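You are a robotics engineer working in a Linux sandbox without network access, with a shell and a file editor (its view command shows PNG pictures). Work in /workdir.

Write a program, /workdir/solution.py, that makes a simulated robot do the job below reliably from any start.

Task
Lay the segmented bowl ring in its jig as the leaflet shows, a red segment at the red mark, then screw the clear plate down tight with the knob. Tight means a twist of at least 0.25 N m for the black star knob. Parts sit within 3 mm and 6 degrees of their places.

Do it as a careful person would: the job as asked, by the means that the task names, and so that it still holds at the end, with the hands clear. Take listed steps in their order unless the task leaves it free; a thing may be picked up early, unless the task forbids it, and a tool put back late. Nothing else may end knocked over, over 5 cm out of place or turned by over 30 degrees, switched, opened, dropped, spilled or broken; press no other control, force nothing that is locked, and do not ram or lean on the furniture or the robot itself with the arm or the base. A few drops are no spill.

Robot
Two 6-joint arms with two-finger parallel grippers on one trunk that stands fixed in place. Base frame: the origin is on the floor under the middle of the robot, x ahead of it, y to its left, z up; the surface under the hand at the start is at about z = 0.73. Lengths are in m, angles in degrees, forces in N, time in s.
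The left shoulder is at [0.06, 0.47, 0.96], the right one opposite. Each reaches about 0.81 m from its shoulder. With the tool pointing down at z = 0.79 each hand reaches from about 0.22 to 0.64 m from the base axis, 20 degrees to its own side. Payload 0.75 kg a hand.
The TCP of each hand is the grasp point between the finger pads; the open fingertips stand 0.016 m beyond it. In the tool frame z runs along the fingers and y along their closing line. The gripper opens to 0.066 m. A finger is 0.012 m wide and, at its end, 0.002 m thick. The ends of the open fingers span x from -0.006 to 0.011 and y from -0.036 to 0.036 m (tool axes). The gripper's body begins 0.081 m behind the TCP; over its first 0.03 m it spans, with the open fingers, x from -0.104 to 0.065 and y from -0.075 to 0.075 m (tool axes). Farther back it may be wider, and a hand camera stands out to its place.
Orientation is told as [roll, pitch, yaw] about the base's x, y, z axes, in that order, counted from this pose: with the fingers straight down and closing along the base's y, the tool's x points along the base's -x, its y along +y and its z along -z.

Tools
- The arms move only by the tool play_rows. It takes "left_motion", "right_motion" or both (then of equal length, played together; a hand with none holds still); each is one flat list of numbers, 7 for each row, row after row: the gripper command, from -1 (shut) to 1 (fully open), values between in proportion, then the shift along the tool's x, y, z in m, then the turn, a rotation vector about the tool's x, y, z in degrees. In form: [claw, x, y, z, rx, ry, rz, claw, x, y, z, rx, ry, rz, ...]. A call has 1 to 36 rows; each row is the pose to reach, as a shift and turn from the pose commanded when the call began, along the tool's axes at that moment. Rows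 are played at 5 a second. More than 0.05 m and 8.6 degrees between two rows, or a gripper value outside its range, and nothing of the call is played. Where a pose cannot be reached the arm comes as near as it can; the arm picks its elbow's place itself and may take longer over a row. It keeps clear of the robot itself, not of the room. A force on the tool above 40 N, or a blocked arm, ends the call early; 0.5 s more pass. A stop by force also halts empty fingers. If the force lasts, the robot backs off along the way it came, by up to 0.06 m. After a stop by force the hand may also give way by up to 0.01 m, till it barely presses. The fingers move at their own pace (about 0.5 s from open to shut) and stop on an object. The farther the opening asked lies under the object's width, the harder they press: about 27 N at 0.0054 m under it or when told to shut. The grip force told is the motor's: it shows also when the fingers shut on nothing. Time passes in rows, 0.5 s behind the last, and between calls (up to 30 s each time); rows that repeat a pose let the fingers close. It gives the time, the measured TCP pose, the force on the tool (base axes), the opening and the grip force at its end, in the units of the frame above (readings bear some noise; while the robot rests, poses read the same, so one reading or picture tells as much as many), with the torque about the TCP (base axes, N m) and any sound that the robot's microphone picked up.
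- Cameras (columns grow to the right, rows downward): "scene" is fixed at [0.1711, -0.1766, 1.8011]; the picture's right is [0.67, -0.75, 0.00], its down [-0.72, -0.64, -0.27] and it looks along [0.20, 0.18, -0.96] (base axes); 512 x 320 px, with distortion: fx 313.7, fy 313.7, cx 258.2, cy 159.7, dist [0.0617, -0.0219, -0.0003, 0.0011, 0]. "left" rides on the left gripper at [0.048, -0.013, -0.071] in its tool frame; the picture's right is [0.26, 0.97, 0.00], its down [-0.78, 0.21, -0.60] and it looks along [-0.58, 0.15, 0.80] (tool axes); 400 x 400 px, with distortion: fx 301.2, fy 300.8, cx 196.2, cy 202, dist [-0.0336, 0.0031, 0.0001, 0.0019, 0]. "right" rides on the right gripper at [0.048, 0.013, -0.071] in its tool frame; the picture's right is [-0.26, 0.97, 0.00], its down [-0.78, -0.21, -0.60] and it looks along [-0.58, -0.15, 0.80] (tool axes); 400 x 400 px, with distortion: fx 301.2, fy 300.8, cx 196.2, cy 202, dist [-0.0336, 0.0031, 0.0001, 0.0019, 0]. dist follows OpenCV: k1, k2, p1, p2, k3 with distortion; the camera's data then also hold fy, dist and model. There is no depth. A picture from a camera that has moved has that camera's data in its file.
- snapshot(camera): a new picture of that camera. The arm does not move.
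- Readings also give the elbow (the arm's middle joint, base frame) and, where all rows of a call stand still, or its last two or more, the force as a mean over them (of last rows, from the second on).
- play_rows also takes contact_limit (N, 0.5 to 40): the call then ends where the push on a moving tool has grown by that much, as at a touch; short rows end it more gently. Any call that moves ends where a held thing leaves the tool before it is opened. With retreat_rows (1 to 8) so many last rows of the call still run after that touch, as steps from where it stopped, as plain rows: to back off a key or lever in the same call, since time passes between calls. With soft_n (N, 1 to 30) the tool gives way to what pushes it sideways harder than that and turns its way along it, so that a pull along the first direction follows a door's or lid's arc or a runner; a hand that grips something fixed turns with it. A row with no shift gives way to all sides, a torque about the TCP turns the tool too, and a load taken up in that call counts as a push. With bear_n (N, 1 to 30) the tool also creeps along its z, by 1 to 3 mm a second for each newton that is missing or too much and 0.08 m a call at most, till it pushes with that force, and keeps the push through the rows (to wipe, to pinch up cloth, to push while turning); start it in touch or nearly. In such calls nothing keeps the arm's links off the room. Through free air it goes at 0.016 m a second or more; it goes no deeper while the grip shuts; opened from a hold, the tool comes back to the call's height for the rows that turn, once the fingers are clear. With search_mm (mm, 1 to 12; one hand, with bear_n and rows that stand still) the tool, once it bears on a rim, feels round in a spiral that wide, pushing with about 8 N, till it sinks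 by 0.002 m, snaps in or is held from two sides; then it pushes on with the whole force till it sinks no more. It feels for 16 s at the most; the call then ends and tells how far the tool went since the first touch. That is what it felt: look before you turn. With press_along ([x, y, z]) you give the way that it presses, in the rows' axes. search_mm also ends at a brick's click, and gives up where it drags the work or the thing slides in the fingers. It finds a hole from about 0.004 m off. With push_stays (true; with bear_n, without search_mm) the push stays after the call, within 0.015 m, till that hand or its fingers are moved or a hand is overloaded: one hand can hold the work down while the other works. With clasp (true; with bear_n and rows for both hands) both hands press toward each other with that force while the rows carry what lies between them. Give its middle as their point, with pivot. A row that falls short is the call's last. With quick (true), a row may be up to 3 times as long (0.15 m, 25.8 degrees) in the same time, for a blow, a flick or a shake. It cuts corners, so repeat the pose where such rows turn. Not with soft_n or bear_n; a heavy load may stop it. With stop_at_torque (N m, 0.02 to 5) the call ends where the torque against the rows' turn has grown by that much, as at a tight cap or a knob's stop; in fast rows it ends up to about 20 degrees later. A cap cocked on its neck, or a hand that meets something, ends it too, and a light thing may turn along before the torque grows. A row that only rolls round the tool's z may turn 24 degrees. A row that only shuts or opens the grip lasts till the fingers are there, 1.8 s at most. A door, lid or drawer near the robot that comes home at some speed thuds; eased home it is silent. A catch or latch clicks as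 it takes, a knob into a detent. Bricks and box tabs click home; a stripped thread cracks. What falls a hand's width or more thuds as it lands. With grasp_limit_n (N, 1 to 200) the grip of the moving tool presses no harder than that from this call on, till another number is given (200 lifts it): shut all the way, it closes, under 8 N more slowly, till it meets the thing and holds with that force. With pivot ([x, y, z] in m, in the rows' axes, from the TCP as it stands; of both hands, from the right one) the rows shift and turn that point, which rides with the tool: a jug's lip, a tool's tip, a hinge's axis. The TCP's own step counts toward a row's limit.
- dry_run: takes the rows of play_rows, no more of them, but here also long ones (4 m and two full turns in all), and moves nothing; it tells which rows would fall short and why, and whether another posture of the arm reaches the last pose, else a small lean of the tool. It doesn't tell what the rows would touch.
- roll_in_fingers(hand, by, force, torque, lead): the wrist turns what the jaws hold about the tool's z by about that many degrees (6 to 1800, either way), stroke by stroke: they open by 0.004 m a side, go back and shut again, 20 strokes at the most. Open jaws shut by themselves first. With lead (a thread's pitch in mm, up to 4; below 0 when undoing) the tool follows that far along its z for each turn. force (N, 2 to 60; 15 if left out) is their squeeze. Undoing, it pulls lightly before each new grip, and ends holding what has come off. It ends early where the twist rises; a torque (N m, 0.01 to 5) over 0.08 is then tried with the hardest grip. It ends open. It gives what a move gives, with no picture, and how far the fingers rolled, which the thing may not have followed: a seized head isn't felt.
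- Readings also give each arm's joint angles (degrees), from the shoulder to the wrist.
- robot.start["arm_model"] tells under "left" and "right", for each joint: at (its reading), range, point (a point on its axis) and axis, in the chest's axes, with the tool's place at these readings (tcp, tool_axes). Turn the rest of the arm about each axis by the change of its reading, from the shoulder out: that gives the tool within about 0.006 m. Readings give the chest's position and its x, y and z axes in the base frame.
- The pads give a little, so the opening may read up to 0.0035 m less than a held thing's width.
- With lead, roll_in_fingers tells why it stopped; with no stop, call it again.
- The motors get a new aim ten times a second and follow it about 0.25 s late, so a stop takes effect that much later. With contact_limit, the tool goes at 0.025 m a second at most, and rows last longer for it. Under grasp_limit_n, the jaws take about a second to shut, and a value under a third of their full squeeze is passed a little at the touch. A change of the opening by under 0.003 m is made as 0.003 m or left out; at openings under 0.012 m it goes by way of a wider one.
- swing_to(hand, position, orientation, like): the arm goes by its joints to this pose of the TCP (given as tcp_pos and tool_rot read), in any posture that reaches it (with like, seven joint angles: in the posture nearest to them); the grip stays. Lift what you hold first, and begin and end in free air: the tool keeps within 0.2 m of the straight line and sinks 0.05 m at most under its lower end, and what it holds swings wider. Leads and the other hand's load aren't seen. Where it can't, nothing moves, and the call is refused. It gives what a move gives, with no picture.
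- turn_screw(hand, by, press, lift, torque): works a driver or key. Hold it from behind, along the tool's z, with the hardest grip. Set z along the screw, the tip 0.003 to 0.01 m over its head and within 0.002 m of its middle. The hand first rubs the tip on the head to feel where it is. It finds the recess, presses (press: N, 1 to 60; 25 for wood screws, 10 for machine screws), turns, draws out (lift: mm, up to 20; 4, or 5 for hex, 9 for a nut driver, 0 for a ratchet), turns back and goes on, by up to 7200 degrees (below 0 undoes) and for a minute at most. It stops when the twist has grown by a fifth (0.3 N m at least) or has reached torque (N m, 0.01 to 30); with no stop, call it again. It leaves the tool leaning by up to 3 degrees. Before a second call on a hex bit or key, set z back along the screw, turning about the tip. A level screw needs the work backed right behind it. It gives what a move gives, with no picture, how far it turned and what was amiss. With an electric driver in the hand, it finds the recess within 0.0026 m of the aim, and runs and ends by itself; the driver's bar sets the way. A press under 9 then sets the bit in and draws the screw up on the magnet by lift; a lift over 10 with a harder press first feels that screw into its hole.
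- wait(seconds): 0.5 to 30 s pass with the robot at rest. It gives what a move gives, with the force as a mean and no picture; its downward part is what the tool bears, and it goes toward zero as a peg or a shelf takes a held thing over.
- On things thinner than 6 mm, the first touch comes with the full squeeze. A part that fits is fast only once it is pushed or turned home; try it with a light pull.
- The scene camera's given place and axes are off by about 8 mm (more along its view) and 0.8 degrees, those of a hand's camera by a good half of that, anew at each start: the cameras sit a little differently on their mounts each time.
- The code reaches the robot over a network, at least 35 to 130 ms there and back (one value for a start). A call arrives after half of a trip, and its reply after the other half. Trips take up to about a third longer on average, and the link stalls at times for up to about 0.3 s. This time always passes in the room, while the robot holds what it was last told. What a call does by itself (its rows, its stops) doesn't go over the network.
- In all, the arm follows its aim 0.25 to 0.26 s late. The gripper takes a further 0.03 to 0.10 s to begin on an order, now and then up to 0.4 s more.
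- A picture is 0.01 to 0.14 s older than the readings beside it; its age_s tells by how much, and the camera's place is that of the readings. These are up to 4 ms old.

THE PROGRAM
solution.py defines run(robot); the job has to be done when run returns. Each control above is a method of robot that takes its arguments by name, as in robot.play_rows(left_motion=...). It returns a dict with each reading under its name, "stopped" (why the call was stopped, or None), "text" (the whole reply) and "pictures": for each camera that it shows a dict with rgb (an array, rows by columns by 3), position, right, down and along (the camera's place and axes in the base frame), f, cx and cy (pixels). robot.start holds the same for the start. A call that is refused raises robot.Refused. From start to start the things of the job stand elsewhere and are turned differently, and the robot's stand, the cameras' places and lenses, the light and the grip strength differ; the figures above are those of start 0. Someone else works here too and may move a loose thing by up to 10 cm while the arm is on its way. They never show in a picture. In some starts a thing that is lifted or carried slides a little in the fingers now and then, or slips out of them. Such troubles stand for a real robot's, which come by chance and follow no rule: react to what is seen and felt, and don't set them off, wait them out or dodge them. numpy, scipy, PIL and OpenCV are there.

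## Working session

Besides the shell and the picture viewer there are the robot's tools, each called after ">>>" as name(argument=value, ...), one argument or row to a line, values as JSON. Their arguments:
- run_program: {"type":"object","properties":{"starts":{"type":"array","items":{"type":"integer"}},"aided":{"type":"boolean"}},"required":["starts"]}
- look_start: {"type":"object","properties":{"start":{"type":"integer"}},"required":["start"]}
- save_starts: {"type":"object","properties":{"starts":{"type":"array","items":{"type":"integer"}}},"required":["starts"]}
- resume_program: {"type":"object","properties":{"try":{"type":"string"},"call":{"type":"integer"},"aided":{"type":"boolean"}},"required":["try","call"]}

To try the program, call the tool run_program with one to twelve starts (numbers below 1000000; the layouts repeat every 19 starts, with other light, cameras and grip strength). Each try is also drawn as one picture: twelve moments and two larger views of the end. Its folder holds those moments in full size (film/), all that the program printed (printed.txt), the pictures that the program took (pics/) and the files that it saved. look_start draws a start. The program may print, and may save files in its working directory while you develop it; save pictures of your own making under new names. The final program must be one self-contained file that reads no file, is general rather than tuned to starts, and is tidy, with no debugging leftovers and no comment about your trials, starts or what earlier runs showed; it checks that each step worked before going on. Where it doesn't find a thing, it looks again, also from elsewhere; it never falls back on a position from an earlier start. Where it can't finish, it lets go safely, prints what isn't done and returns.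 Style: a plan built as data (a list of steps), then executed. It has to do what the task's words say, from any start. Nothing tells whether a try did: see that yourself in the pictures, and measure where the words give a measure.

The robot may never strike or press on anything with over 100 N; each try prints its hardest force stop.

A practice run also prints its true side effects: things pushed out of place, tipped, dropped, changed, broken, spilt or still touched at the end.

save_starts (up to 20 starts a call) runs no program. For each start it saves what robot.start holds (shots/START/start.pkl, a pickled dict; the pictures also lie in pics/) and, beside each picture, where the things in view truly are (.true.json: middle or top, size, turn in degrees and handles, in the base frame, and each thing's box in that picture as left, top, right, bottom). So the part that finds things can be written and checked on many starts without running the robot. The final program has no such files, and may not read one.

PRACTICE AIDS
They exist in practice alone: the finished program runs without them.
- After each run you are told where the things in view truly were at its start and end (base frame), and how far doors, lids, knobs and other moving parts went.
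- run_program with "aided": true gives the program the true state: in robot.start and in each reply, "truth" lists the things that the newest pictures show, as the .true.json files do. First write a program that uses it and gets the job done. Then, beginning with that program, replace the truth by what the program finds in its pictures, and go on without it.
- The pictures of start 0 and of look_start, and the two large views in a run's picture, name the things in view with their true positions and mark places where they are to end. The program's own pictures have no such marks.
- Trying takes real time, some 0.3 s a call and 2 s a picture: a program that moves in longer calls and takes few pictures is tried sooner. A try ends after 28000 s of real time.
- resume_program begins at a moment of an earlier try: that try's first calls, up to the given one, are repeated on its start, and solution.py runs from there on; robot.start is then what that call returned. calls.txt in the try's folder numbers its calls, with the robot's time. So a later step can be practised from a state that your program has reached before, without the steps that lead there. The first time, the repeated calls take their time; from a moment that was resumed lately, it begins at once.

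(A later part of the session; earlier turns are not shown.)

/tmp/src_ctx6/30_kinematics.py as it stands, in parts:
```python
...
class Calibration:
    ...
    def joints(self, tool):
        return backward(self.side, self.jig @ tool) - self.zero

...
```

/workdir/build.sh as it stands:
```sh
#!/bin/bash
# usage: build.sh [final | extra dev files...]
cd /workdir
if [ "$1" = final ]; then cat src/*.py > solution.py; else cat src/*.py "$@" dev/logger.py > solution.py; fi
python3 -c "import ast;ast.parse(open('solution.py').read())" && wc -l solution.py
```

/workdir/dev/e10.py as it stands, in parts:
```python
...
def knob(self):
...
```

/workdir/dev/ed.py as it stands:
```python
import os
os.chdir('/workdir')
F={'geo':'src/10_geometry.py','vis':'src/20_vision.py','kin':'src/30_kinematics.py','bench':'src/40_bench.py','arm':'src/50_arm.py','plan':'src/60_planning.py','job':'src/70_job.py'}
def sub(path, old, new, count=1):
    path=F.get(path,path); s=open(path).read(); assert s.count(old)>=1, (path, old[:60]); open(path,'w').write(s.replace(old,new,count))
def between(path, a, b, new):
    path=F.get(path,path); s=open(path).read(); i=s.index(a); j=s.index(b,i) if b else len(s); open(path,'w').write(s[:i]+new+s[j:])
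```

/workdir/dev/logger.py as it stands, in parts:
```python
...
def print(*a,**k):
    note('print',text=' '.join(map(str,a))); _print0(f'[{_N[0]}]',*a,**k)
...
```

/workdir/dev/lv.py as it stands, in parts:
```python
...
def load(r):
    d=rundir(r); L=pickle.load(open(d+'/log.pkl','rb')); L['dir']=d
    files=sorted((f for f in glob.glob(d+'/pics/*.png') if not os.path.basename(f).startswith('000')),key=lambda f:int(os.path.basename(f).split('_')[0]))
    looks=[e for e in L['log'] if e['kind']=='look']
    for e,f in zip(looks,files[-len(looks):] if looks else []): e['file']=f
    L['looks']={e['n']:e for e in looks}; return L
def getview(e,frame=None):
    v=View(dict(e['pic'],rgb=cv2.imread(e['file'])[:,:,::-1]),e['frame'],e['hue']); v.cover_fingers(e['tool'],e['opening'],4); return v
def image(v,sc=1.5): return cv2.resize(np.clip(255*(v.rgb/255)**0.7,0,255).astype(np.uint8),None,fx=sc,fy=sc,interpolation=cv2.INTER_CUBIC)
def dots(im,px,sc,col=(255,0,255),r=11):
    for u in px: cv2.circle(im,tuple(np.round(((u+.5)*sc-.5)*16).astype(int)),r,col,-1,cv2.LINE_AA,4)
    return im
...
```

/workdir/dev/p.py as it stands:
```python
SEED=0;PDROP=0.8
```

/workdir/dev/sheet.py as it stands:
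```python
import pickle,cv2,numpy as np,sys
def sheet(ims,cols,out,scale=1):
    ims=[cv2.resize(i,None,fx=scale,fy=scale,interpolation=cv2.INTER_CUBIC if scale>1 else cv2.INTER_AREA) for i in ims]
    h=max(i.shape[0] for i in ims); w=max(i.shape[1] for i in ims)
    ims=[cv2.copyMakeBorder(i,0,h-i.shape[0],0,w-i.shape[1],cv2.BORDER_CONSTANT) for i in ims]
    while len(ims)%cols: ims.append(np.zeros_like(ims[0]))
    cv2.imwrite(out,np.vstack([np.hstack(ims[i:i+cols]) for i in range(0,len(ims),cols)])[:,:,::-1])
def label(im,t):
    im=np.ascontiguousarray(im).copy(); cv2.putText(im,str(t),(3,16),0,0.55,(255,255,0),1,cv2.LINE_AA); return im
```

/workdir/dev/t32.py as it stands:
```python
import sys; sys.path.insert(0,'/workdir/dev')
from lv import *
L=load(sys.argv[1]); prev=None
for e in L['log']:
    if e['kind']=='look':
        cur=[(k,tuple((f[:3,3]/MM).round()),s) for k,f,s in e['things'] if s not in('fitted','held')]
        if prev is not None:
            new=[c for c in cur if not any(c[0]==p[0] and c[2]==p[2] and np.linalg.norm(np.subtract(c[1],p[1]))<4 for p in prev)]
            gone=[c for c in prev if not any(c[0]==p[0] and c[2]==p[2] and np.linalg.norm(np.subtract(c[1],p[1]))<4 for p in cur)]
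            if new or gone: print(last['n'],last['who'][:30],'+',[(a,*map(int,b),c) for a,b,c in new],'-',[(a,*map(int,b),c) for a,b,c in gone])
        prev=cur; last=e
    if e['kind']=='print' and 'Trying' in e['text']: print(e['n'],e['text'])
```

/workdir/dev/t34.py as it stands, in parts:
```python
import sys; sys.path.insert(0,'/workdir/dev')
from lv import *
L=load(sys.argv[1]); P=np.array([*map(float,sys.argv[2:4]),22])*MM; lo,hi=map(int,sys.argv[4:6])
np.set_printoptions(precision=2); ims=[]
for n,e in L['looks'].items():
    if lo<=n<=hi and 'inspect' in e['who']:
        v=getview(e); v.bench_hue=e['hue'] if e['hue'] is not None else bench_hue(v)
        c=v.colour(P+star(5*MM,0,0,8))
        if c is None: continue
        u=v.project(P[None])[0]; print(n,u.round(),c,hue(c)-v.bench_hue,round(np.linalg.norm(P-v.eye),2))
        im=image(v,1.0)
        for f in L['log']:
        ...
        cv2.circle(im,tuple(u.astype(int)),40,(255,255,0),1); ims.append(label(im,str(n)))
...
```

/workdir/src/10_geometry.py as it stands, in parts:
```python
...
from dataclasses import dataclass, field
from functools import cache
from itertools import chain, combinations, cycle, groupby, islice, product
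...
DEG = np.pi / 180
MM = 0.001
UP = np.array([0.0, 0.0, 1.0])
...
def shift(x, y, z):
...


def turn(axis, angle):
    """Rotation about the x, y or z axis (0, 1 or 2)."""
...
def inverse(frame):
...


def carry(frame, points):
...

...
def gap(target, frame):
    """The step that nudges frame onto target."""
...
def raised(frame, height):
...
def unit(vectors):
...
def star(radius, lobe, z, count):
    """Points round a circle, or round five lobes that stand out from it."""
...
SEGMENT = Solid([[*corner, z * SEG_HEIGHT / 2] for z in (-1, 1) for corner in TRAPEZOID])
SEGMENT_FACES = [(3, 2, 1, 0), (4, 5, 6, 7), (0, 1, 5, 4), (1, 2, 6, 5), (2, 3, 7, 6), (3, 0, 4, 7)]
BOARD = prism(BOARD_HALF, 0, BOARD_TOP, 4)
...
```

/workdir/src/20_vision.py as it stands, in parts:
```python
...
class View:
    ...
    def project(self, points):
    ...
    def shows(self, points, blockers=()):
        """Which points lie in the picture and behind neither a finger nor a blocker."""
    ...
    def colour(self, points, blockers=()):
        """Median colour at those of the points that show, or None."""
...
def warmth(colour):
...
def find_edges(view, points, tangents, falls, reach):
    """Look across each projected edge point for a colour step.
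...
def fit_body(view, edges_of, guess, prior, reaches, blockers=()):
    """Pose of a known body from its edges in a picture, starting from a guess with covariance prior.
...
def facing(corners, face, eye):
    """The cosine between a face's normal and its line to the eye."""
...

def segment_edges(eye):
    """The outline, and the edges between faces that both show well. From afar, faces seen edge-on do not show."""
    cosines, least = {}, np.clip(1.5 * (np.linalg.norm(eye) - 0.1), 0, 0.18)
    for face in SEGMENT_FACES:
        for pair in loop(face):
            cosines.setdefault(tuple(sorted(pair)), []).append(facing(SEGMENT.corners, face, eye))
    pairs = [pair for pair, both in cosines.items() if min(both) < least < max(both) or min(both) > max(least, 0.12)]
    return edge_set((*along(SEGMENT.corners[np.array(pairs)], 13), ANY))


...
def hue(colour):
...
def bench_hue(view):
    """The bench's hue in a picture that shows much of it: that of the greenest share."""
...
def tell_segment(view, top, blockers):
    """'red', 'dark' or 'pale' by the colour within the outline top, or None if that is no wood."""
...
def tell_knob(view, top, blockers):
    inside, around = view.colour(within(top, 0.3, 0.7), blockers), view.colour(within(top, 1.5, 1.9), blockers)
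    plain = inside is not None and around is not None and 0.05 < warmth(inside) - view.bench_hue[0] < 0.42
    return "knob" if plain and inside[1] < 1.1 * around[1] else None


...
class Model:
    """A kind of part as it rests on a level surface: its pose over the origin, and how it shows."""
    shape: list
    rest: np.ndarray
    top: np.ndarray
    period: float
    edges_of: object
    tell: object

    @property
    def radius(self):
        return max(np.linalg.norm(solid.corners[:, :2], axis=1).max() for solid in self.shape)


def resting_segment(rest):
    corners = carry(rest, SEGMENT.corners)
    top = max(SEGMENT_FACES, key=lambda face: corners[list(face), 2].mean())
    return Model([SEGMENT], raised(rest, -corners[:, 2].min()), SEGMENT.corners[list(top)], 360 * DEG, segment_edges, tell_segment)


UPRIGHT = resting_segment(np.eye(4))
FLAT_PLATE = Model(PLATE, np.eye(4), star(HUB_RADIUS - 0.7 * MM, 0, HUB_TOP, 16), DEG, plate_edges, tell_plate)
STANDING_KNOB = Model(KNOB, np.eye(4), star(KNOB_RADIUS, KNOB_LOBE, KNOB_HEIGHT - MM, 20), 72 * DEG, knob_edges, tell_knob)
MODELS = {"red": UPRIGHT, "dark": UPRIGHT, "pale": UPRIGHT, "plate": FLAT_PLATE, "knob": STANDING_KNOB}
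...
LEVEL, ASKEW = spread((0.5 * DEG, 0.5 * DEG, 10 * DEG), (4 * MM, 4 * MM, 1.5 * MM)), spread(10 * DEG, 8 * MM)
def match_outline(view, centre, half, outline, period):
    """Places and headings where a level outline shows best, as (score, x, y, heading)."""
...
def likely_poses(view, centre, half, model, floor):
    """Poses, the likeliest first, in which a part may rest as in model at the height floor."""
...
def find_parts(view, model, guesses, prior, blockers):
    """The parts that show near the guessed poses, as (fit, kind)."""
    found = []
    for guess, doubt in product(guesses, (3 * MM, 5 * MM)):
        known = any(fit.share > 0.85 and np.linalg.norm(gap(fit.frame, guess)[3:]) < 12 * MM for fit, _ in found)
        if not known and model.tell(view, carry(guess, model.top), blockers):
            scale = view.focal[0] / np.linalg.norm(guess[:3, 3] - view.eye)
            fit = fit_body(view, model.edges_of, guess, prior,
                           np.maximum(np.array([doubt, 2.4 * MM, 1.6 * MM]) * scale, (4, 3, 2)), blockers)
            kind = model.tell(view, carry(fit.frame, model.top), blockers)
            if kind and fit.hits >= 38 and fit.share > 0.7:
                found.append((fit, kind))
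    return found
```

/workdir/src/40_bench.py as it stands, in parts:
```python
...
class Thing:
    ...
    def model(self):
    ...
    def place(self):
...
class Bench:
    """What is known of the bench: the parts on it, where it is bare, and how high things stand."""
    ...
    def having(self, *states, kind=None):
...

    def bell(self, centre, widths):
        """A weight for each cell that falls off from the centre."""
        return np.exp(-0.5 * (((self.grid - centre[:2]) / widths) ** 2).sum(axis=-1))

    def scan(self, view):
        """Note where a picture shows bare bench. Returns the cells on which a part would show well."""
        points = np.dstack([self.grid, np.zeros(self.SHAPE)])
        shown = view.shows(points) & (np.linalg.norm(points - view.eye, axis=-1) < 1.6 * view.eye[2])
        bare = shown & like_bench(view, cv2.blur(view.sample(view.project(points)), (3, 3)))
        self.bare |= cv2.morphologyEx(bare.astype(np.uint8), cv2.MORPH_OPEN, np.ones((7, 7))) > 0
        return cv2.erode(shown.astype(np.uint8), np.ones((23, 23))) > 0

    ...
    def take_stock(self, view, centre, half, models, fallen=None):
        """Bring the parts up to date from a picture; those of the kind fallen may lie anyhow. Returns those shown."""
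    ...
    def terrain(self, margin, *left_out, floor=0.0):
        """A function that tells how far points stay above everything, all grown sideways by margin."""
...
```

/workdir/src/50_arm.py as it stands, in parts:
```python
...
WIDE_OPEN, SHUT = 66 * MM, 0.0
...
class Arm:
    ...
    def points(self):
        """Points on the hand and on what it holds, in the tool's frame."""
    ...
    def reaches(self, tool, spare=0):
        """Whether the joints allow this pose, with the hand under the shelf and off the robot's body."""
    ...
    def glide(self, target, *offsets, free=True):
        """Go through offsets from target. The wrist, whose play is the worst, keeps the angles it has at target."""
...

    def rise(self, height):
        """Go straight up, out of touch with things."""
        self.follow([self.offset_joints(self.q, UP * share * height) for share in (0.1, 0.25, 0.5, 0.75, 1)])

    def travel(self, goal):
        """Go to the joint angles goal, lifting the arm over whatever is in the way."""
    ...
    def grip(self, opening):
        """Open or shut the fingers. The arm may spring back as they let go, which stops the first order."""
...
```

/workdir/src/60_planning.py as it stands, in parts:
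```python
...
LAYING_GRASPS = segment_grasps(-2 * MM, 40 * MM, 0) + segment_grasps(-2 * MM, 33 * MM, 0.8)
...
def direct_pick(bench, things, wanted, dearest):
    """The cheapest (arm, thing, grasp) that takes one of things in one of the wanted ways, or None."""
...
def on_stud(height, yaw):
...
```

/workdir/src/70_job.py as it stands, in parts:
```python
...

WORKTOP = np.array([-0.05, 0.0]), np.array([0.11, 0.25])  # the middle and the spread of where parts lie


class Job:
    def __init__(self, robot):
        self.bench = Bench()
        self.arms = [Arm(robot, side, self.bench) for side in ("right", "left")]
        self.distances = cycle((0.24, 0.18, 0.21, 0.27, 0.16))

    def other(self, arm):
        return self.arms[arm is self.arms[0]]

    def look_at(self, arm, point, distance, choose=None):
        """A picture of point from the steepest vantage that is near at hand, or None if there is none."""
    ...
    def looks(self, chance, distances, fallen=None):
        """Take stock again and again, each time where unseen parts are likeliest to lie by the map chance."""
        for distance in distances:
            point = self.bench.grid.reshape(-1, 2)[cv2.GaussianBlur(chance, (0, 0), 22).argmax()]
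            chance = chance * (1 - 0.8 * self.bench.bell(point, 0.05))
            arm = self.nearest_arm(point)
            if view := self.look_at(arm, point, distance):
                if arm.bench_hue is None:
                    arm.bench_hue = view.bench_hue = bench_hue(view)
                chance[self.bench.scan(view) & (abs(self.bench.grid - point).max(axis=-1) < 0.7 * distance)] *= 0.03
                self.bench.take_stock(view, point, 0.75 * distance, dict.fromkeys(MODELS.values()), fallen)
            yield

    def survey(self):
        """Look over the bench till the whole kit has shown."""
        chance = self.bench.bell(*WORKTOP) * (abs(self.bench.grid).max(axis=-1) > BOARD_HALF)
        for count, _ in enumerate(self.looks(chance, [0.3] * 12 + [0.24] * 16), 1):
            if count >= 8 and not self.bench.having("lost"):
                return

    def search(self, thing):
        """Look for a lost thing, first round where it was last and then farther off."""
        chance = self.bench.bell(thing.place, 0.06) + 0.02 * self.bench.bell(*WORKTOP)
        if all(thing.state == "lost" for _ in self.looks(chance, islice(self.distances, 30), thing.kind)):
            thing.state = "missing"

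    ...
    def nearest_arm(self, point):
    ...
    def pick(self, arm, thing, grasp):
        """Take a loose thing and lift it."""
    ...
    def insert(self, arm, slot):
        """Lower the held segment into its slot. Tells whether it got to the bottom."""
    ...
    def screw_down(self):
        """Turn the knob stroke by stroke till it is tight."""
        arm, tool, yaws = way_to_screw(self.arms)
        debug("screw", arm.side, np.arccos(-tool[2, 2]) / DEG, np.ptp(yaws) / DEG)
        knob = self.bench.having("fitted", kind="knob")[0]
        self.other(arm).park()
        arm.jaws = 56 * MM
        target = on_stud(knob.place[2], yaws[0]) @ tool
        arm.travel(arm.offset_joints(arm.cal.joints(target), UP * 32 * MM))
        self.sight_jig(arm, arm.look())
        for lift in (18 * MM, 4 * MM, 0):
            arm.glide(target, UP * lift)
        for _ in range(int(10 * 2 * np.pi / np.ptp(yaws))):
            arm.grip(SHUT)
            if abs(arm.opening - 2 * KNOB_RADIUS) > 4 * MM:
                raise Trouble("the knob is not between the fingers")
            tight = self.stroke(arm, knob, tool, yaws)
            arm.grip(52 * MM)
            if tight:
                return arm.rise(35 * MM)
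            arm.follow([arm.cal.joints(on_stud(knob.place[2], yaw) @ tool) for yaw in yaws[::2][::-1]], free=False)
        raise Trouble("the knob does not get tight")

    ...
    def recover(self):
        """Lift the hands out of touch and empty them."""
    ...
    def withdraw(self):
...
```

```bash
cd /workdir && cat > dev/t36.py <<'E'
import sys; sys.path.insert(0,'/workdir/dev')
from lv import *
L=load(sys.argv[1]); lo,hi=map(int,sys.argv[2:4]); np.set_printoptions(precision=2)
for e in L['log']:
    if e['kind']=='follow' and lo<=e['n']<=hi:
        print(e['n'],e['who'][:14].ljust(14),'j2 from %.2f goal %.2f got %.2f cmd %.2f | j3 goal %.2f got %.2f cmd %.2f'%tuple(x/DEG for x in(e['q0'][1],e['goal'][1],e['q'][1],e['command'][1],e['goal'][2],e['q'][2],e['command'][2])),'lag',e['lag'][:,1]/DEG,'dz %.1f'%(e['miss'][5]/MM))
E
python3 dev/t36.py 037_start63 440 472; python3 dev/t36.py 037_start63 491 503;  python3 dev/lv.py 037_start57 605 620 | cut -c1-150
```

```text
440 rise<start_kno j2 from 57.41 goal 52.31 got 52.61 cmd 49.37 | j3 goal 43.66 got 43.13 cmd 43.76 lag [3.   0.75] dz -0.2
442 travel<screw_d j2 from 52.61 goal 53.97 got 53.68 cmd 53.19 | j3 goal 41.96 got 41.90 cmd 41.18 lag [3.   0.58] dz 3.3
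444 glide<screw_do j2 from 53.68 goal 55.84 got 55.07 cmd 55.22 | j3 goal 41.00 got 41.99 cmd 40.24 lag [3.   0.14] dz 2.7
445 glide<screw_do j2 from 55.07 goal 57.76 got 57.66 cmd 57.60 | j3 goal 39.94 got 40.66 cmd 38.94 lag [3.   0.09] dz -2.8
446 glide<screw_do j2 from 57.66 goal 58.31 got 57.65 cmd 58.22 | j3 goal 39.62 got 40.64 cmd 38.43 lag [ 3.   -0.28] dz 1.4
448 stroke<screw_d j2 from 58.28 goal 58.43 got 58.27 cmd 58.73 | j3 goal 39.78 got 39.85 cmd 39.17 lag [ 3.   -0.28] dz 1.3
449 stroke<screw_d j2 from 58.27 goal 58.43 got 58.28 cmd 58.73 | j3 goal 39.79 got 39.84 cmd 39.09 lag [ 3.   -0.28] dz 1.3
450 stroke<screw_d j2 from 58.28 goal 58.44 got 58.26 cmd 58.74 | j3 goal 39.80 got 39.90 cmd 39.13 lag [ 3.   -0.28] dz 1.3
451 stroke<screw_d j2 from 58.26 goal 58.44 got 58.64 cmd 58.74 | j3 goal 39.81 got 39.16 cmd 39.06 lag [ 3.   -0.28] dz 1.3
452 stroke<screw_d j2 from 58.64 goal 58.45 got 57.87 cmd 55.27 | j3 goal 39.82 got 40.63 cmd 40.05 lag [ 3.   -0.28] dz 1.6
453 stroke<screw_d j2 from 57.87 goal 58.46 got 58.76 cmd 58.76 | j3 goal 39.82 got 38.97 cmd 38.39 lag [ 3.   -0.28] dz 1.3
454 stroke<screw_d j2 from 58.76 goal 58.46 got 57.81 cmd 55.28 | j3 goal 39.83 got 40.77 cmd 40.07 lag [ 3.   -0.28] dz 1.8
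455 stroke<screw_d j2 from 57.81 goal 58.47 got 58.46 cmd 58.77 | j3 goal 39.84 got 39.56 cmd 38.40 lag [ 3.   -0.28] dz 1.5
458 screw_down<att j2 from 59.35 goal 58.36 got 57.57 cmd 55.17 | j3 goal 39.68 got 40.71 cmd 39.91 lag [ 3.   -0.28] dz 2.6
460 stroke<screw_d j2 from 57.50 goal 58.47 got 58.48 cmd 58.77 | j3 goal 39.84 got 38.93 cmd 38.41 lag [ 3.   -0.28] dz 4.7
461 stroke<screw_d j2 from 58.48 goal 58.48 got 57.69 cmd 56.90 | j3 goal 39.85 got 40.44 cmd 40.08 lag [ 3.   -0.28] dz 4.9
462 stroke<screw_d j2 from 57.69 goal 58.48 got 58.67 cmd 58.78 | j3 goal 39.86 got 38.60 cmd 38.42 lag [ 3.   -0.28] dz 4.7
463 stroke<screw_d j2 from 58.67 goal 58.49 got 57.78 cmd 55.30 | j3 goal 39.87 got 40.30 cmd 40.10 lag [ 3.   -0.28] dz 5.0
464 stroke<screw_d j2 from 57.78 goal 58.49 got 58.61 cmd 58.79 | j3 goal 39.88 got 38.79 cmd 38.56 lag [ 3.   -0.28] dz 4.5
465 stroke<screw_d j2 from 58.61 goal 58.50 got 57.69 cmd 55.32 | j3 goal 39.88 got 40.51 cmd 40.12 lag [ 3.   -0.28] dz 5.0
466 stroke<screw_d j2 from 57.69 goal 58.51 got 58.30 cmd 58.81 | j3 goal 39.89 got 39.41 cmd 38.46 lag [ 3.   -0.28] dz 4.6
467 stroke<screw_d j2 from 58.30 goal 58.51 got 58.29 cmd 58.81 | j3 goal 39.90 got 39.44 cmd 40.13 lag [ 3.   -0.28] dz 4.7
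470 screw_down<att j2 from 59.13 goal 58.40 got 57.46 cmd 55.21 | j3 goal 39.74 got 39.33 cmd 38.31 lag [ 3.   -0.28] dz 11.9
472 stroke<screw_d j2 from 57.37 goal 58.51 got 57.35 cmd 58.81 | j3 goal 39.90 got 39.70 cmd 39.97 lag [ 3.   -0.28] dz 13.0
491 stroke<screw_d j2 from 58.24 goal 58.60 got 57.13 cmd 58.90 | j3 goal 40.02 got 41.07 cmd 40.25 lag [ 3.   -0.28] dz 9.5
494 screw_down<att j2 from 59.34 goal 58.49 got 57.49 cmd 55.30 | j3 goal 39.87 got 38.99 cmd 38.43 lag [ 3.   -0.28] dz 14.8
497 travel<screw_d j2 from 57.43 goal 54.13 got 54.53 cmd 54.42 | j3 goal 42.24 got 44.08 cmd 42.47 lag [ 3.   -0.05] dz -13.7
499 glide<screw_do j2 from 54.53 goal 56.01 got 56.19 cmd 56.06 | j3 goal 41.26 got 41.55 cmd 39.83 lag [3.   0.05] dz -3.3
500 glide<screw_do j2 from 56.19 goal 57.93 got 57.91 cmd 57.88 | j3 goal 40.19 got 40.44 cmd 38.68 lag [3.   0.03] dz -1.1
501 glide<screw_do j2 from 57.91 goal 58.49 got 58.55 cmd 58.46 | j3 goal 39.86 got 39.83 cmd 38.28 lag [3.   0.07] dz -0.4
503 stroke<screw_d j2 from 58.81 goal 58.61 got 58.01 cmd 55.42 | j3 goal 40.01 got 40.91 cmd 39.99 lag [3.   0.07] dz 1.5
605 r stroke<screw_down<attempt<run          at [ 1.9 -5.3 86.6] miss [-0.  -0.3  0.3  1.6 -2.  11.8] 
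605 PRINT twist 0.01 at 60 [ 1.64 -2.02 75.57] 65.6 0.0368
606 r stroke<screw_down<attempt<run          at [-0.9 -5.3 86.2] miss [-0.1 -0.1  0.4  0.4 -2.3 11.6] 
606 PRINT twist 0.03 at 90 [ 0.38 -2.3  75.19] 65.5 0.0368
607 r stroke<screw_down<attempt<run          at [-3.3 -3.4 86. ] miss [-0.   0.1  0.1 -0.7 -1.5 11.5] 
607 PRINT twist 0.04 at 120 [-0.68 -1.48 75.03] 65.4 0.0368
608 r stroke<screw_down<attempt<run          at [-4.9 -1.1 85.6] miss [ 0.  -0.  -0.  -1.6 -0.8 11.2] 
608 PRINT twist -0.02 at 150 [-1.64 -0.77 74.62] 65.3 0.0368
609 r stroke<screw_down<attempt<run          at [-4.6  1.2 85.6] miss [-0.1  0.2  0.1 -1.6 -0.1 11.2] 
609 PRINT twist -0.08 at 180 [-1.65 -0.11 74.54] 65.2 0.0368
610 r stroke<screw_down<attempt<run          at [-3.7  3.5 85.5] miss [ 0.2  0.1  0.5 -1.8  0.8 11.3] 
610 PRINT twist -0.01 at 210 [-1.78  0.84 74.48] 65.1 0.0368
611 r stroke<screw_down<attempt<run          at [-3.3  4.  85.5] miss [ 0.3  0.1  0.3 -1.6  1.2 11.4] 
611 PRINT twist 0.00 at 216 [-1.64  1.24 74.5 ] 65.1 0.0368
614 r screw_down<attempt<run<run             at [ 5.8  2.  88.7] miss [ 1.  -1.  -0.1  2.8  3.3 12.6] 
616 CALL swing_to None
617 PRINT Trying again: the knob is not between the fingers
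618 PRINT screw right 0.0 216.00000000000003
619 r travel<screw_down<attempt<run          at [  2.4  -3.6 100.8] miss [-0.4  0.5  0.1 -0.7 -2.3 -7.3] 
620 r LOOK screw_down<attempt<run<run open 55.7
620   fit jig_edges sight_jig<screw_down<atte 83 0.83 d [-0.1 -0.1  0.   0.3  0.   0.1]
620   fit jig_edges sight_jig<screw_down<atte 78 0.97 d [-0.  -0.   0.   0.3 -0.   0. ]
```

```bash
cd /workdir && sed -i "s/'inspect' in e\['who'\]/('inspect' in e['who'] or 'looks' in e['who'])/" dev/t34.py && python3 dev/t34.py 037_start64 -157 -357 0 152 && cp dev/a.png dev/b.png && python3 dev/t34.py 037_start64 71 -126 0 102 && cp dev/a.png dev/c.png && python3 dev/t34.py 037_start57 -141 140 60 66
```

```text
79 [169. 189.] [186.38  77.11  60.03] [ 0.98 -0.01] 0.29
151 [306.  75.] [187.45  74.86  56.2 ] [ 1.01 -0.04] 0.26
68 [367. 387.] [58.09 54.08 47.45] [0.19 0.11] 0.37
70 [170. 174.] [94.75 87.77 77.87] [0.2  0.12] 0.28
101 [216. 356.] [97.47 90.3  80.23] [0.2  0.12] 0.23
64 [109. 172.] [92.22 73.54 62.96] [ 0.42 -0.02] 0.28
```

View /workdir/dev/b.png

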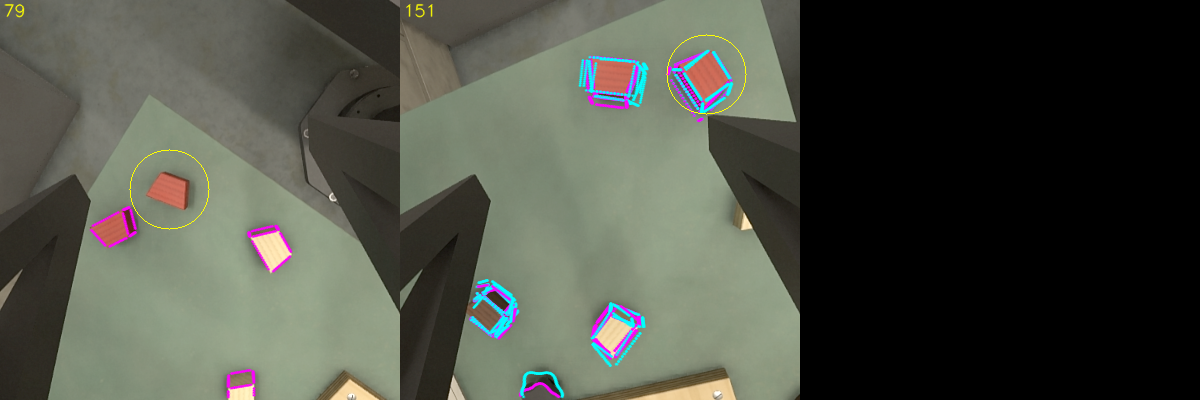

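View /workdir/dev/c.png

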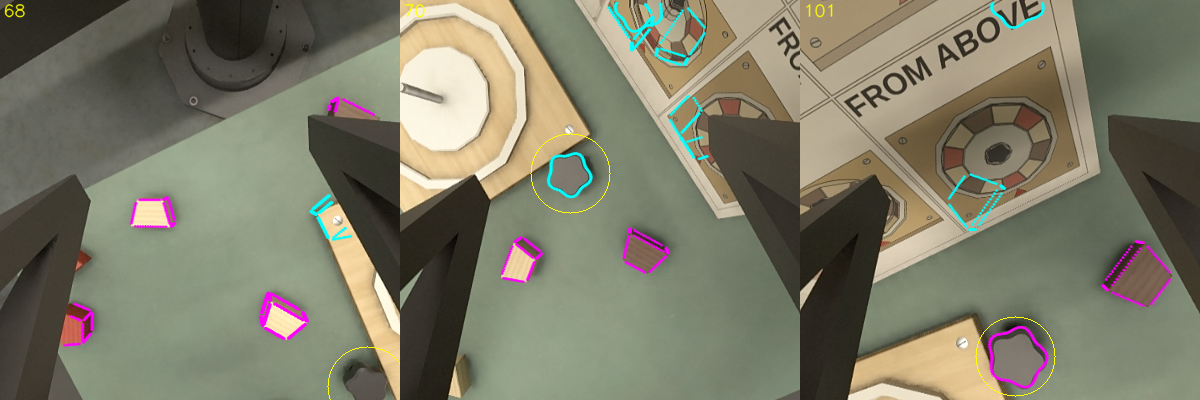

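View /workdir/dev/a.png

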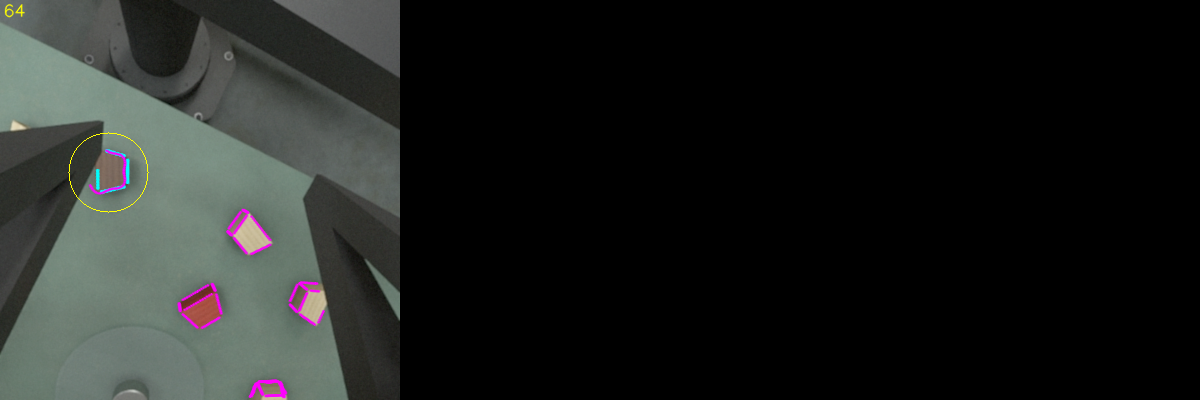

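```bash
cd /workdir && cat > dev/t37.py <<'E'
import sys; sys.path.insert(0,'/workdir/dev')
from lv import *
np.set_printoptions(precision=2)
L=load('037_start64'); e=L['looks'][79]; v=getview(e); P=np.array([-157,-357])*MM
for c in (P,P+[.05,.05]):
    r=match_outline(v,c,.225,carry(UPRIGHT.rest,UPRIGHT.top),UPRIGHT.period); print(len(r),[(round(float(s),2),round(x*1e3),round(y*1e3),round(h/DEG)) for s,x,y,h in r[:6]])
for g in likely_poses(v,P,.04,UPRIGHT,0):
    print(g[:3,3]/MM,tell_segment(v,carry(g,UPRIGHT.top),[BOARD]))
    for d in (3*MM,5*MM):
        sc=v.focal[0]/np.linalg.norm(g[:3,3]-v.eye); f=fit_body(v,segment_edges,g,LEVEL,np.maximum(np.array([d,2.4*MM,1.6*MM])*sc,(4,3,2)),[BOARD]); print('  ',f.hits,f.share,len(segment_edges(carry(inverse(g),v.eye))[0]))
for n,e in L['looks'].items():
    if 'survey' in e['who']:
        f=e['frame']; s=f[:3,:3]@unit(np.array([0,-.1,1])); p=f[:3,3]-s*f[2,3]/s[2]; print((n,e['arm'][0],*map(int,p[:2]/MM),round(np.degrees(np.arccos(-s[2])))),end=' ')
print()
C=[]
for d in sorted(glob.glob('../runs/026*')+glob.glob('../runs/036*')+glob.glob('../runs/037*')):
    L=load(os.path.basename(d)); th=[e for e in L['log'] if e['kind']=='look' and 'pick' in e['who']][0]['things']
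    kn=[f for k,f,s in th if k=='knob' and s=='loose']
    for n,e in L['looks'].items():
        if kn and ('survey' in e['who'] or 'pick<fetch<start_knob' in e['who']) and e['hue'] is not None and e['in_hand'] is None:
            v=getview(e); c=v.colour(kn[0][:3,3]+star(7*MM,0,23*MM,8))
            if c is not None: h=hue(c)-e['hue']; C.append([h[0],h[1],h[0]-h[1]])
C=np.array(C); print(len(C)); print(np.percentile(C,[0,2,10,50,90,98,100],axis=0))
E
python3 dev/t37.py
```

```text
4 [(1.02, -157, -356, 105), (1.02, -89, -381, 330), (1.02, -167, -246, 60), (0.63, -32, -184, 218)]
4 [(1.02, -157, -356, 105), (1.02, -89, -381, 330), (1.02, -167, -246, 60), (0.63, -32, -184, 218)]
[-157.   -355.75   11.  ] red
   25 0.4807692307692308 52
   26 0.5 52
(52, 'r', -56, -175, 7) (55, 'l', -56, 176, 8) (57, 'l', 62, 150, 8) (60, 'r', -48, -368, 8) (63, 'l', -52, 370, 8) (65, 'l', -183, 196, 8) (68, 'r', -185, -191, 7) (70, 'r', 89, -136, 7) (74, 'l', 145, 49, 14) (76, 'l', 67, 384, 8) (79, 'r', -182, -347, 8) (81, 'r', 82, -399, 7) (84, 'l', -284, 8, 8) (86, 'l', -122, 532, 8) (88, 'l', -210, 374, 8) (91, 'r', -73, -568, 8) (94, 'l', -290, 140, 8) (96, 'l', 169, 309, 8) (99, 'r', 48, -606, 7) (101, 'r', 200, -162, 14) (103, 'r', -291, -95, 7) (106, 'l', 89, 571, 8) (108, 'l', -105, 649, 8) (110, 'l', -233, 466, 8) (114, 'r', 180, -31, 14) (116, 'r', -205, -595, 7) (119, 'l', -310, 272, 7) (121, 'l', 6, 442, 8) 
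80
[[0.16 0.08 0.04]
 [0.16 0.09 0.05]
 [0.18 0.1  0.06]
 [0.19 0.11 0.07]
 [0.2  0.13 0.09]
 [0.21 0.14 0.11]
 [0.23 0.14 0.11]]
```

```bash
cd /workdir && cat > dev/t37.py <<'E'
import sys; sys.path.insert(0,'/workdir/dev')
from lv import *
np.set_printoptions(precision=2)
L=load('037_start64'); e=L['looks'][79]; v=getview(e); P=np.array([-157,-357])*MM
g=likely_poses(v,P,.04,UPRIGHT,0)[0]; sc=v.focal[0]/np.linalg.norm(g[:3,3]-v.eye)
f=fit_body(v,segment_edges,g,LEVEL,np.maximum(np.array([3*MM,2.4*MM,1.6*MM])*sc,(4,3,2)),[BOARD]); print(gap(f.frame,g)/U)
ims=[]
for fr in (g,f.frame):
    X,T,F=segment_edges(carry(inverse(fr),v.eye)); px,nr,ok=find_edges(v,carry(fr,X),T@fr[:3,:3].T,F,3)
    im=image(v,8); dots(im,v.project(carry(fr,X)),8,(0,255,255),40); dots(im,px[ok],8,(255,0,255),40); ims.append(np.ascontiguousarray(im[189*8-240:189*8+240,169*8-240:169*8+240]))
    print([round(facing(SEGMENT.corners,fc,carry(inverse(fr),v.eye)),2) for fc in SEGMENT_FACES])
sheet(ims,2,'a.png')
E
python3 dev/t37.py
```

```text
[-0.   -0.    0.01  0.04  1.3   0.  ]
[np.float64(-0.97), np.float64(0.95), np.float64(-0.19), np.float64(0.14), np.float64(0.11), np.float64(-0.16)]
[np.float64(-0.98), np.float64(0.95), np.float64(-0.19), np.float64(0.13), np.float64(0.11), np.float64(-0.16)]
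```

View /workdir/dev/a.png

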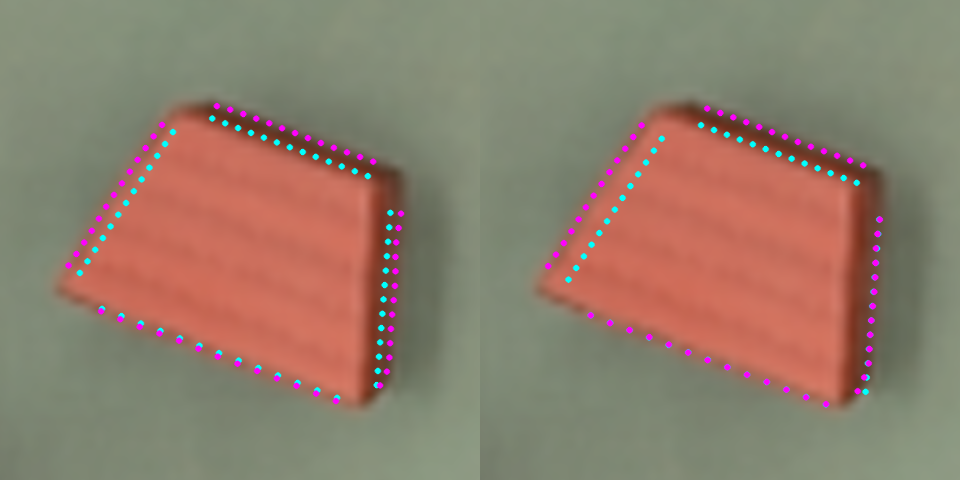

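```bash
cd /workdir && cat > dev/ed2.py <<'E'
import sys; sys.path.insert(0,'dev')
from ed import *
between('vis','def segment_edges(','    for face in SEGMENT_FACES:','''def segment_edges(eye, fading=1.5):
    """The outline, and the edges between faces that both show well. From afar, faces seen edge-on may fade away."""
    cosines, least = {}, np.clip(fading * (np.linalg.norm(eye) - 0.1), 0, 0.18)
''')
sub('vis','''    plain = inside is not None and around is not None and 0.05 < warmth(inside) - view.bench_hue[0] < 0.42
''','''    plain = inside is not None and around is not None and 0.05 < warmth(inside) - view.bench_hue[0] < 0.33
''')
sub('vis','''    edges_of: object
    tell: object
''','''    tell: object
    edges_of: object
    other_edges: tuple = ()
''')
sub('vis','''    return Model([SEGMENT], raised(rest, -corners[:, 2].min()), SEGMENT.corners[list(top)], 360 * DEG, segment_edges, tell_segment)
''','''    return Model([SEGMENT], raised(rest, -corners[:, 2].min()), SEGMENT.corners[list(top)], 360 * DEG,
                 tell_segment, segment_edges, (partial(segment_edges, fading=0),))
''')
sub('vis','DEG, plate_edges, tell_plate)','DEG, tell_plate, plate_edges)')
sub('vis','72 * DEG, knob_edges, tell_knob)','72 * DEG, tell_knob, knob_edges)')
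sub('vis','''    for guess, doubt in product(guesses, (3 * MM, 5 * MM)):''','''    for guess, edges_of, doubt in product(guesses, (model.edges_of, *model.other_edges), (3 * MM, 5 * MM)):''')
sub('vis','''            fit = fit_body(view, model.edges_of, guess, prior,
''','''            fit = fit_body(view, edges_of, guess, prior,
''')
sub('geo','from functools import cache','from functools import cache, partial')
between('bench','    def bell(','    def scan(','''    def bell(self, centre, widths, steepness=1):
        """A weight for each cell that falls off from the centre."""
        return np.exp(-0.5 * (((self.grid - centre[:2]) / widths) ** 2).sum(axis=-1) ** steepness)

    def worktop(self):
        """How likely each cell is to bear a part, going by what the arms can reach."""
        return self.bell((-0.02, 0), (0.18, 0.42), 2)

''')
between('job','WORKTOP = ','class Job:','')
sub('job','self.bench.bell(*WORKTOP) * (abs','self.bench.worktop() * (abs')
sub('job','0.02 * self.bench.bell(*WORKTOP)','0.02 * self.bench.worktop()')
sub('job','0.7 * distance)] *= 0.03','0.7 * distance)] *= 0.08')
sub('job','''        for lift in (18 * MM, 4 * MM, 0):
            arm.glide(target, UP * lift)
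        for _ in range(int(10 * 2 * np.pi / np.ptp(yaws))):
            arm.grip(SHUT)
''','''        for lift in (18 * MM, 6 * MM):
            arm.glide(target, UP * lift)
        for _ in range(int(10 * 2 * np.pi / np.ptp(yaws))):
            arm.settle(on_stud(knob.place[2], yaws[0]) @ tool)
            arm.grip(SHUT)
''')
sub('arm','''    def rise(self, height):''','''    def settle(self, target):
        """Go to target, and once more where friction has left the hand off it."""
        for _ in range(3):
            if np.linalg.norm(gap(target, self.tool)[3:]) > 3 * MM:
                self.glide(target, UP * 0, free=False)

    def rise(self, height):''')
E
python3 dev/ed2.py && ./build.sh && cat > dev/t38.py <<'E'
# per-picture detection rate of segments in survey pictures
import sys; sys.path.insert(0,'/workdir/dev')
from lv import *
import time
tot=hit=0; false=[]; miss=[]; t0=time.time()
for d in sorted(glob.glob('../runs/037*'))[:int(sys.argv[1])]:
    L=load(os.path.basename(d)); th=[(k,f) for k,f,s in [e for e in L['log'] if e['kind']=='look' and 'pick' in e['who']][0]['things'] if s=='loose']
    for n,e in [(n,e) for n,e in L['looks'].items() if 'survey' in e['who']][:10]:
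        v=getview(e); v.bench_hue=e['hue'] if e['hue'] is not None else bench_hue(v); f=e['frame']; s=f[:3,:3]@unit(np.array([0,-.1,1])); p=f[:3,3]-s*f[2,3]/s[2]
        b=Bench(); b.things=[]; b.scan(v); r=b.take_stock(v,p[:2],.225,dict.fromkeys(MODELS.values()))
        for k,fr in th:
            if v.shows(carry(fr,MODELS[k].shape[-1].corners)).all() and abs(fr[:2,3]-p[:2]).max()<.2:
                tot+=1; ok=any(t.kind==k and np.linalg.norm(t.place-fr[:3,3])<.012 for t in r); hit+=ok
                if not ok: miss.append((d[-2:],n,k,*map(int,fr[:2,3]/MM)))
        false+=[(d[-2:],n,t.kind,*map(int,t.place[:2]/MM)) for t in r if not any(t.kind==k and np.linalg.norm(t.place-fr[:3,3])<.012 for k,fr in th)]
print(hit,tot,'miss',miss,'false',false,time.time()-t0)
E
python3 dev/t38.py 12
```

```text
1793 solution.py
292 295 miss [('63', 62, 'plate', 84, 272), ('64', 70, 'knob', 69, -125), ('65', 51, 'plate', 100, 268)] false [] 129.47418189048767
```

```bash
cd /workdir && cat > dev/t39.py <<'E'
# crops around a point: t39.py RUN:n:x:y:z ...
import sys; sys.path.insert(0,'/workdir/dev')
from lv import *
ims=[]; cache={}
for a in sys.argv[1:]:
    r,n,*p=a.split(':'); L=cache.setdefault(r,None) or load(r); cache[r]=L; e=L['looks'][int(n)]; v=getview(e); P=np.array(p[:3],float)*MM; w=float(p[3]) if len(p)>3 else 80
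    sc=400/(w*v.focal[0]*MM/np.linalg.norm(P-v.eye)); im=image(v,sc)
    fs=[f for f in L['log'] if f['kind']=='fit' and f['n']==int(n) and f['body']!='jig_edges' and len(f['pts']) and np.linalg.norm(f['pts'].mean(0)-v.project(P))<40]
    if fs: f=max(fs,key=lambda f:f['share']); dots(im,f['pts'],sc,r=18); print(a,f['body'],f['hits'],round(f['share'],2))
    c=np.clip((v.project(P)*sc).astype(int),0,int(400*sc)); ims.append(label(np.ascontiguousarray(cv2.copyMakeBorder(im,200,200,200,200,0)[c[1]:c[1]+400,c[0]:c[0]+400]),a))
sheet(ims,min(4,len(ims)),'a.png')
E
python3 dev/t39.py 037_start63:62:84:272:24 037_start65:51:100:268:24; python3 dev/lv.py 037_start61 344 362 | cut -c1-160; python3 dev/t32.py 037_start61 | tail -12 | cut -c1-200
```

```text
037_start63:62:84:272:24 plate_edges 89 0.97
037_start65:51:100:268:24 plate_edges 60 0.65
344 r LOOK pick<fetch<thread_plate<attempt open 65.8
345 r glide<pick<fetch<thread_plate          at [-182.6  167.2   37.4] miss [-0.  -0.1 -0.1  0.6 -1.1 -0.6] 
346 r glide<pick<fetch<thread_plate          at [-183.2  167.8   24.6] miss [ 0.1  0.1 -0.1  0.  -0.5 -2.4] 
347 r glide<pick<fetch<thread_plate          at [-182.6  169.3    9.6] miss [ 0.2 -0.1 -0.2  0.6  0.9  1.6] 
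349 r rise<pick<fetch<thread_plate           at [-182.7  166.    36.4] miss [-0.9  0.2 -0.1 -0.6 -3.6 -5.1] exc
349 PRINT Trying again: the right arm stopped: stopped in row 6 (right hand): the held thing left the tool; the commanded pose is now the measured one
350 CALL swing_to None
351 r rise<recover<attempt<run               at [-182.8  165.3   72.8] miss [-0.5  0.2 -0.  -0.1 -0.7 -3.7] 
353 r rise<let_go<recover<attempt            at [-183.2  164.6  107.7] miss [-0.5  0.2 -0.   0.1  0.3 -2.3] 
355 r travel<park<look_at<looks              at [-190.2 -425.4  244.2] miss [ 0.  -0.4  0.  -1.7  0.4  0.7] 
356 l travel<look_at<looks<search            at [-190.2  147.1  135.2] miss [ 0.   0.  -0.  -0.2  0.6 -2.5] 
357 l LOOK look_at<looks<search<gather open 50.4
358 l travel<park<pick<fetch                 at [-189.4  513.3  247. ] miss [ 0.1 -0.1  0.2 -1.5  0.2  0.6] 
359 r travel<pick<fetch<thread_plate         at [-184.6  163.9   53.1] miss [ 0.5 -0.2  0.   0.2  1.7  0.3] 
360 r LOOK pick<fetch<thread_plate<attempt open 66.0
361 r glide<pick<fetch<thread_plate          at [-184.8  163.    38. ] miss [ 0.1  0.   0.1 -0.1  0.4  0.1] 
362 r glide<pick<fetch<thread_plate          at [-184.4  163.1   26.5] miss [ 0.2 -0.2  0.1  0.3  0.5 -0.5] 
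252 pick<fetch<lay<attempt + [] - [('pale', -93, -228, 11, 'loose')]
273 pick<fetch<lay<attempt + [] - [('pale', -161, 223, 11, 'loose')]
292 pick<fetch<lay<attempt + [] - [('pale', -60, 366, 11, 'loose')]
300 put_down<fetch<lay<attempt + [('pale', -112, 156, 11, 'loose')] - []
307 pick<fetch<lay<attempt + [] - [('pale', -112, 156, 11, 'loose')]
328 pick<fetch<thread_plate<attemp + [] - [('plate', 79, 249, 0, 'loose')]
336 put_down<fetch<thread_plate<at + [('plate', -184, 168, 0, 'loose')] - []
349 Trying again: the right arm stopped: stopped in row 6 (right hand): the held thing left the tool; the commanded pose is now the measured one
344 pick<fetch<thread_plate<attemp + [('plate', -184, 164, 63, 'lost')] - [('plate', -184, 168, 0, 'loose')]
357 look_at<looks<search<gather + [('plate', -185, 162, -1, 'loose')] - [('plate', -184, 164, 63, 'lost')]
360 pick<fetch<thread_plate<attemp + [] - [('plate', -185, 162, -1, 'loose')]
386 pick<fetch<start_knob<attempt + [] - [('knob', 92, -227, -1, 'loose')]
```

View /workdir/dev/a.png

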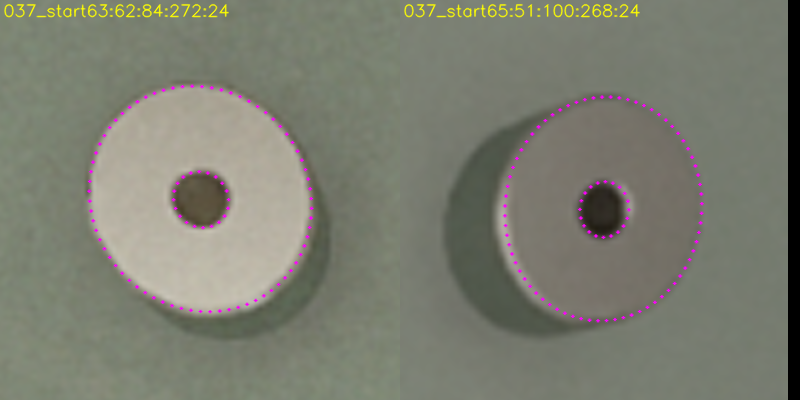

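```bash
cd /workdir && cat > dev/e17.py <<'E'
# dataset: drop segments over the jig, then take pictures (run aided)
def lay(self,colour,slot):
    rng=np.random.default_rng(SEED); a0=rng.uniform(0,7)
    for k in range(NDROP):
        try:
            things=[t for t in self.bench.having('loose') if t.model is UPRIGHT]; rng.shuffle(things)
            G=[g for g in LAYING_GRASPS if g.cost<2]; rng.shuffle(G)
            arm,thing,grasp=direct_pick(self.bench,things,[(0,a,g) for g in G for a in self.arms],1)
            self.pick(arm,thing,grasp); h=arm.in_hand
            for _ in range(3000):
                a=a0+k*2*np.pi/NDROP+rng.normal(0,.1); r=rng.uniform(.04,.095)
                f=shift(r*np.cos(a),r*np.sin(a),rng.uniform(.06,.075))@turn(2,a+np.pi/2+rng.normal(0,.5)+np.pi*rng.integers(2))@turn(0,rng.normal(0,.12))@turn(1,rng.normal(0,.12))
                tool=f@inverse(h)
                if arm.reaches(tool) and self.bench.terrain(.005)(carry(tool,arm.points()))>0.005: break
            else: f=shift(r*np.cos(a),r*np.sin(a),.1); tool=None
            if tool is None: self.recover(); continue
            arm.travel(arm.cal.joints(tool)); arm.grip(45*MM); arm.rise(.04); arm.grip(WIDE_OPEN); arm.thing=None; thing.state='missing'; thing.frame=f
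            print('DROP',k,thing.kind,f[:3,3]/MM)
            for d in (.24,.18,.21,.125):
                p=f[:3,3]+np.r_[rng.normal(0,.02 if d>.15 else .003,2),-.03]; b=self.nearest_arm(p)
                self.look_at(b,p,d,lambda q,s:s+rng.uniform(0,.3 if d>.15 else .8))
        except Trouble as e:
            print(k,'TROUBLE',str(e)[:130]); self.recover()
    self.withdraw(); raise SystemError
Job.lay=lay
PLAN=[(t,lay if f.__name__=='lay' else f,*a) for t,f,*a in PLAN]
E
echo "SEED=1;NDROP=6" > dev/p.py; python3 dev/resume.py 037_start58 "lay('pale', 7)" - dev/p.py dev/e17.py
```

```text
1822 solution.py
037_start58 call 181
```

>>> resume_program(
  try="037_start58",
  call=181,
  aided=true,
)

```text
start 58: the program ran to its end; ended at 894 s after 150 calls; force stops 0; side effects: none; picture: runs/038_start58/film.png
truly, at the start (base frame, m): red segment middle [0.38, 0.241, 0.741], turned -134.0 degrees; pale segment middle [0.404, -0.244, 0.741], turned 80.0 degrees; dark segment middle [0.285, -0.012, 0.741], turned 150.0 degrees; pale segment middle [0.328, -0.231, 0.741], turned 175.0 degrees; red segment middle [0.406, -0.348, 0.741], turned 41.0 degrees; pale segment middle [0.291, 0.358, 0.741], turned 16.0 degrees; dark segment middle [0.252, -0.256, 0.741], turned -157.0 degrees; red segment middle [0.256, -0.413, 0.741], turned 157.0 degrees; pale segment middle [0.313, 0.238, 0.741], turned -138.0 degrees; dark segment middle [0.303, -0.331, 0.741], turned -88.0 degrees; clear press plate middle [0.549, 0.249, 0.742], turned 108.0 degrees; black star knob middle [0.468, -0.263, 0.742], turned 63.0 degrees; ring leaflet middle [0.634, -0.082, 0.863], turned -90.0 degrees; timber offcut middle [0.65, 0.19, 1.28], turned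 -94.0 degrees; timber offcut middle [0.65, 0.105, 1.282], turned -91.0 degrees; timber offcut middle [0.65, -0.065, 1.277], turned -85.0 degrees
truly, at the end (base frame, m): red segment middle [0.445, 0.004, 0.756], turned 151.0 degrees; pale segment middle [0.367, -0.08, 0.762], turned 27.0 degrees; dark segment middle [0.477, -0.049, 0.756], turned 91.0 degrees; pale segment middle [0.374, -0.174, 0.741], turned -2.0 degrees; red segment middle [0.353, -0.049, 0.756], turned -89.0 degrees; pale segment middle [0.492, 0.0, 0.763], turned -150.0 degrees; dark segment middle [0.386, 0.004, 0.756], turned -151.0 degrees; pale segment middle [0.449, 0.091, 0.743], turned 141.0 degrees; red segment middle [0.445, -0.105, 0.756], turned 29.0 degrees; pale segment middle [0.471, -0.087, 0.763], turned -46.0 degrees; dark segment middle [0.386, -0.105, 0.756], turned -29.0 degrees; pale segment middle [0.35, 0.201, 0.741], turned -105.0 degrees; clear press plate middle [0.549, 0.249, 0.742], turned 108.0 degrees; black star knob middle [0.468, -0.263, 0.742], turned 63.0 degrees; dark wooden button middle [0.315, 0.53, 0.749], turned -90.0 degrees; brass cap nut middle [0.315, 0.575, 0.758], turned -90.0 degrees
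[194] DROP 0 pale [-67.8  -28.94  73.76]
[215] DROP 1 pale [ 12.66 -93.8   70.51]
[241] DROP 2 pale [ 48.44 -39.12  64.21]
[265] DROP 3 pale [42.77 19.67 62.42]
[291] DROP 4 pale [ 5.6  87.66 71.19]
[316] DROP 5 pale [-70.11  58.    68.96]
Traceback (most recent call last):
  File "solution.py", line 1818, in run
    try: _run0(_Proxy(robot))
         ~~~~~^^^^^^^^^^^^^^^
  File "solution.py", line 1695, in run
    job.attempt(*step)
    ~~~~~~~~~~~^^^^^^^
  File "solution.py", line 1800, in _attempt
    return _attempt0(s,action,*a)
  File "solution.py", line 1670, in attempt
    return action(self, *arguments)
  File "solution.py", line 1727, in lay
    self.withdraw(); raise SystemError
                     ^^^^^^^^^^^^^^^^^
SystemError

calls 331 t 894.0 cpu 5
```

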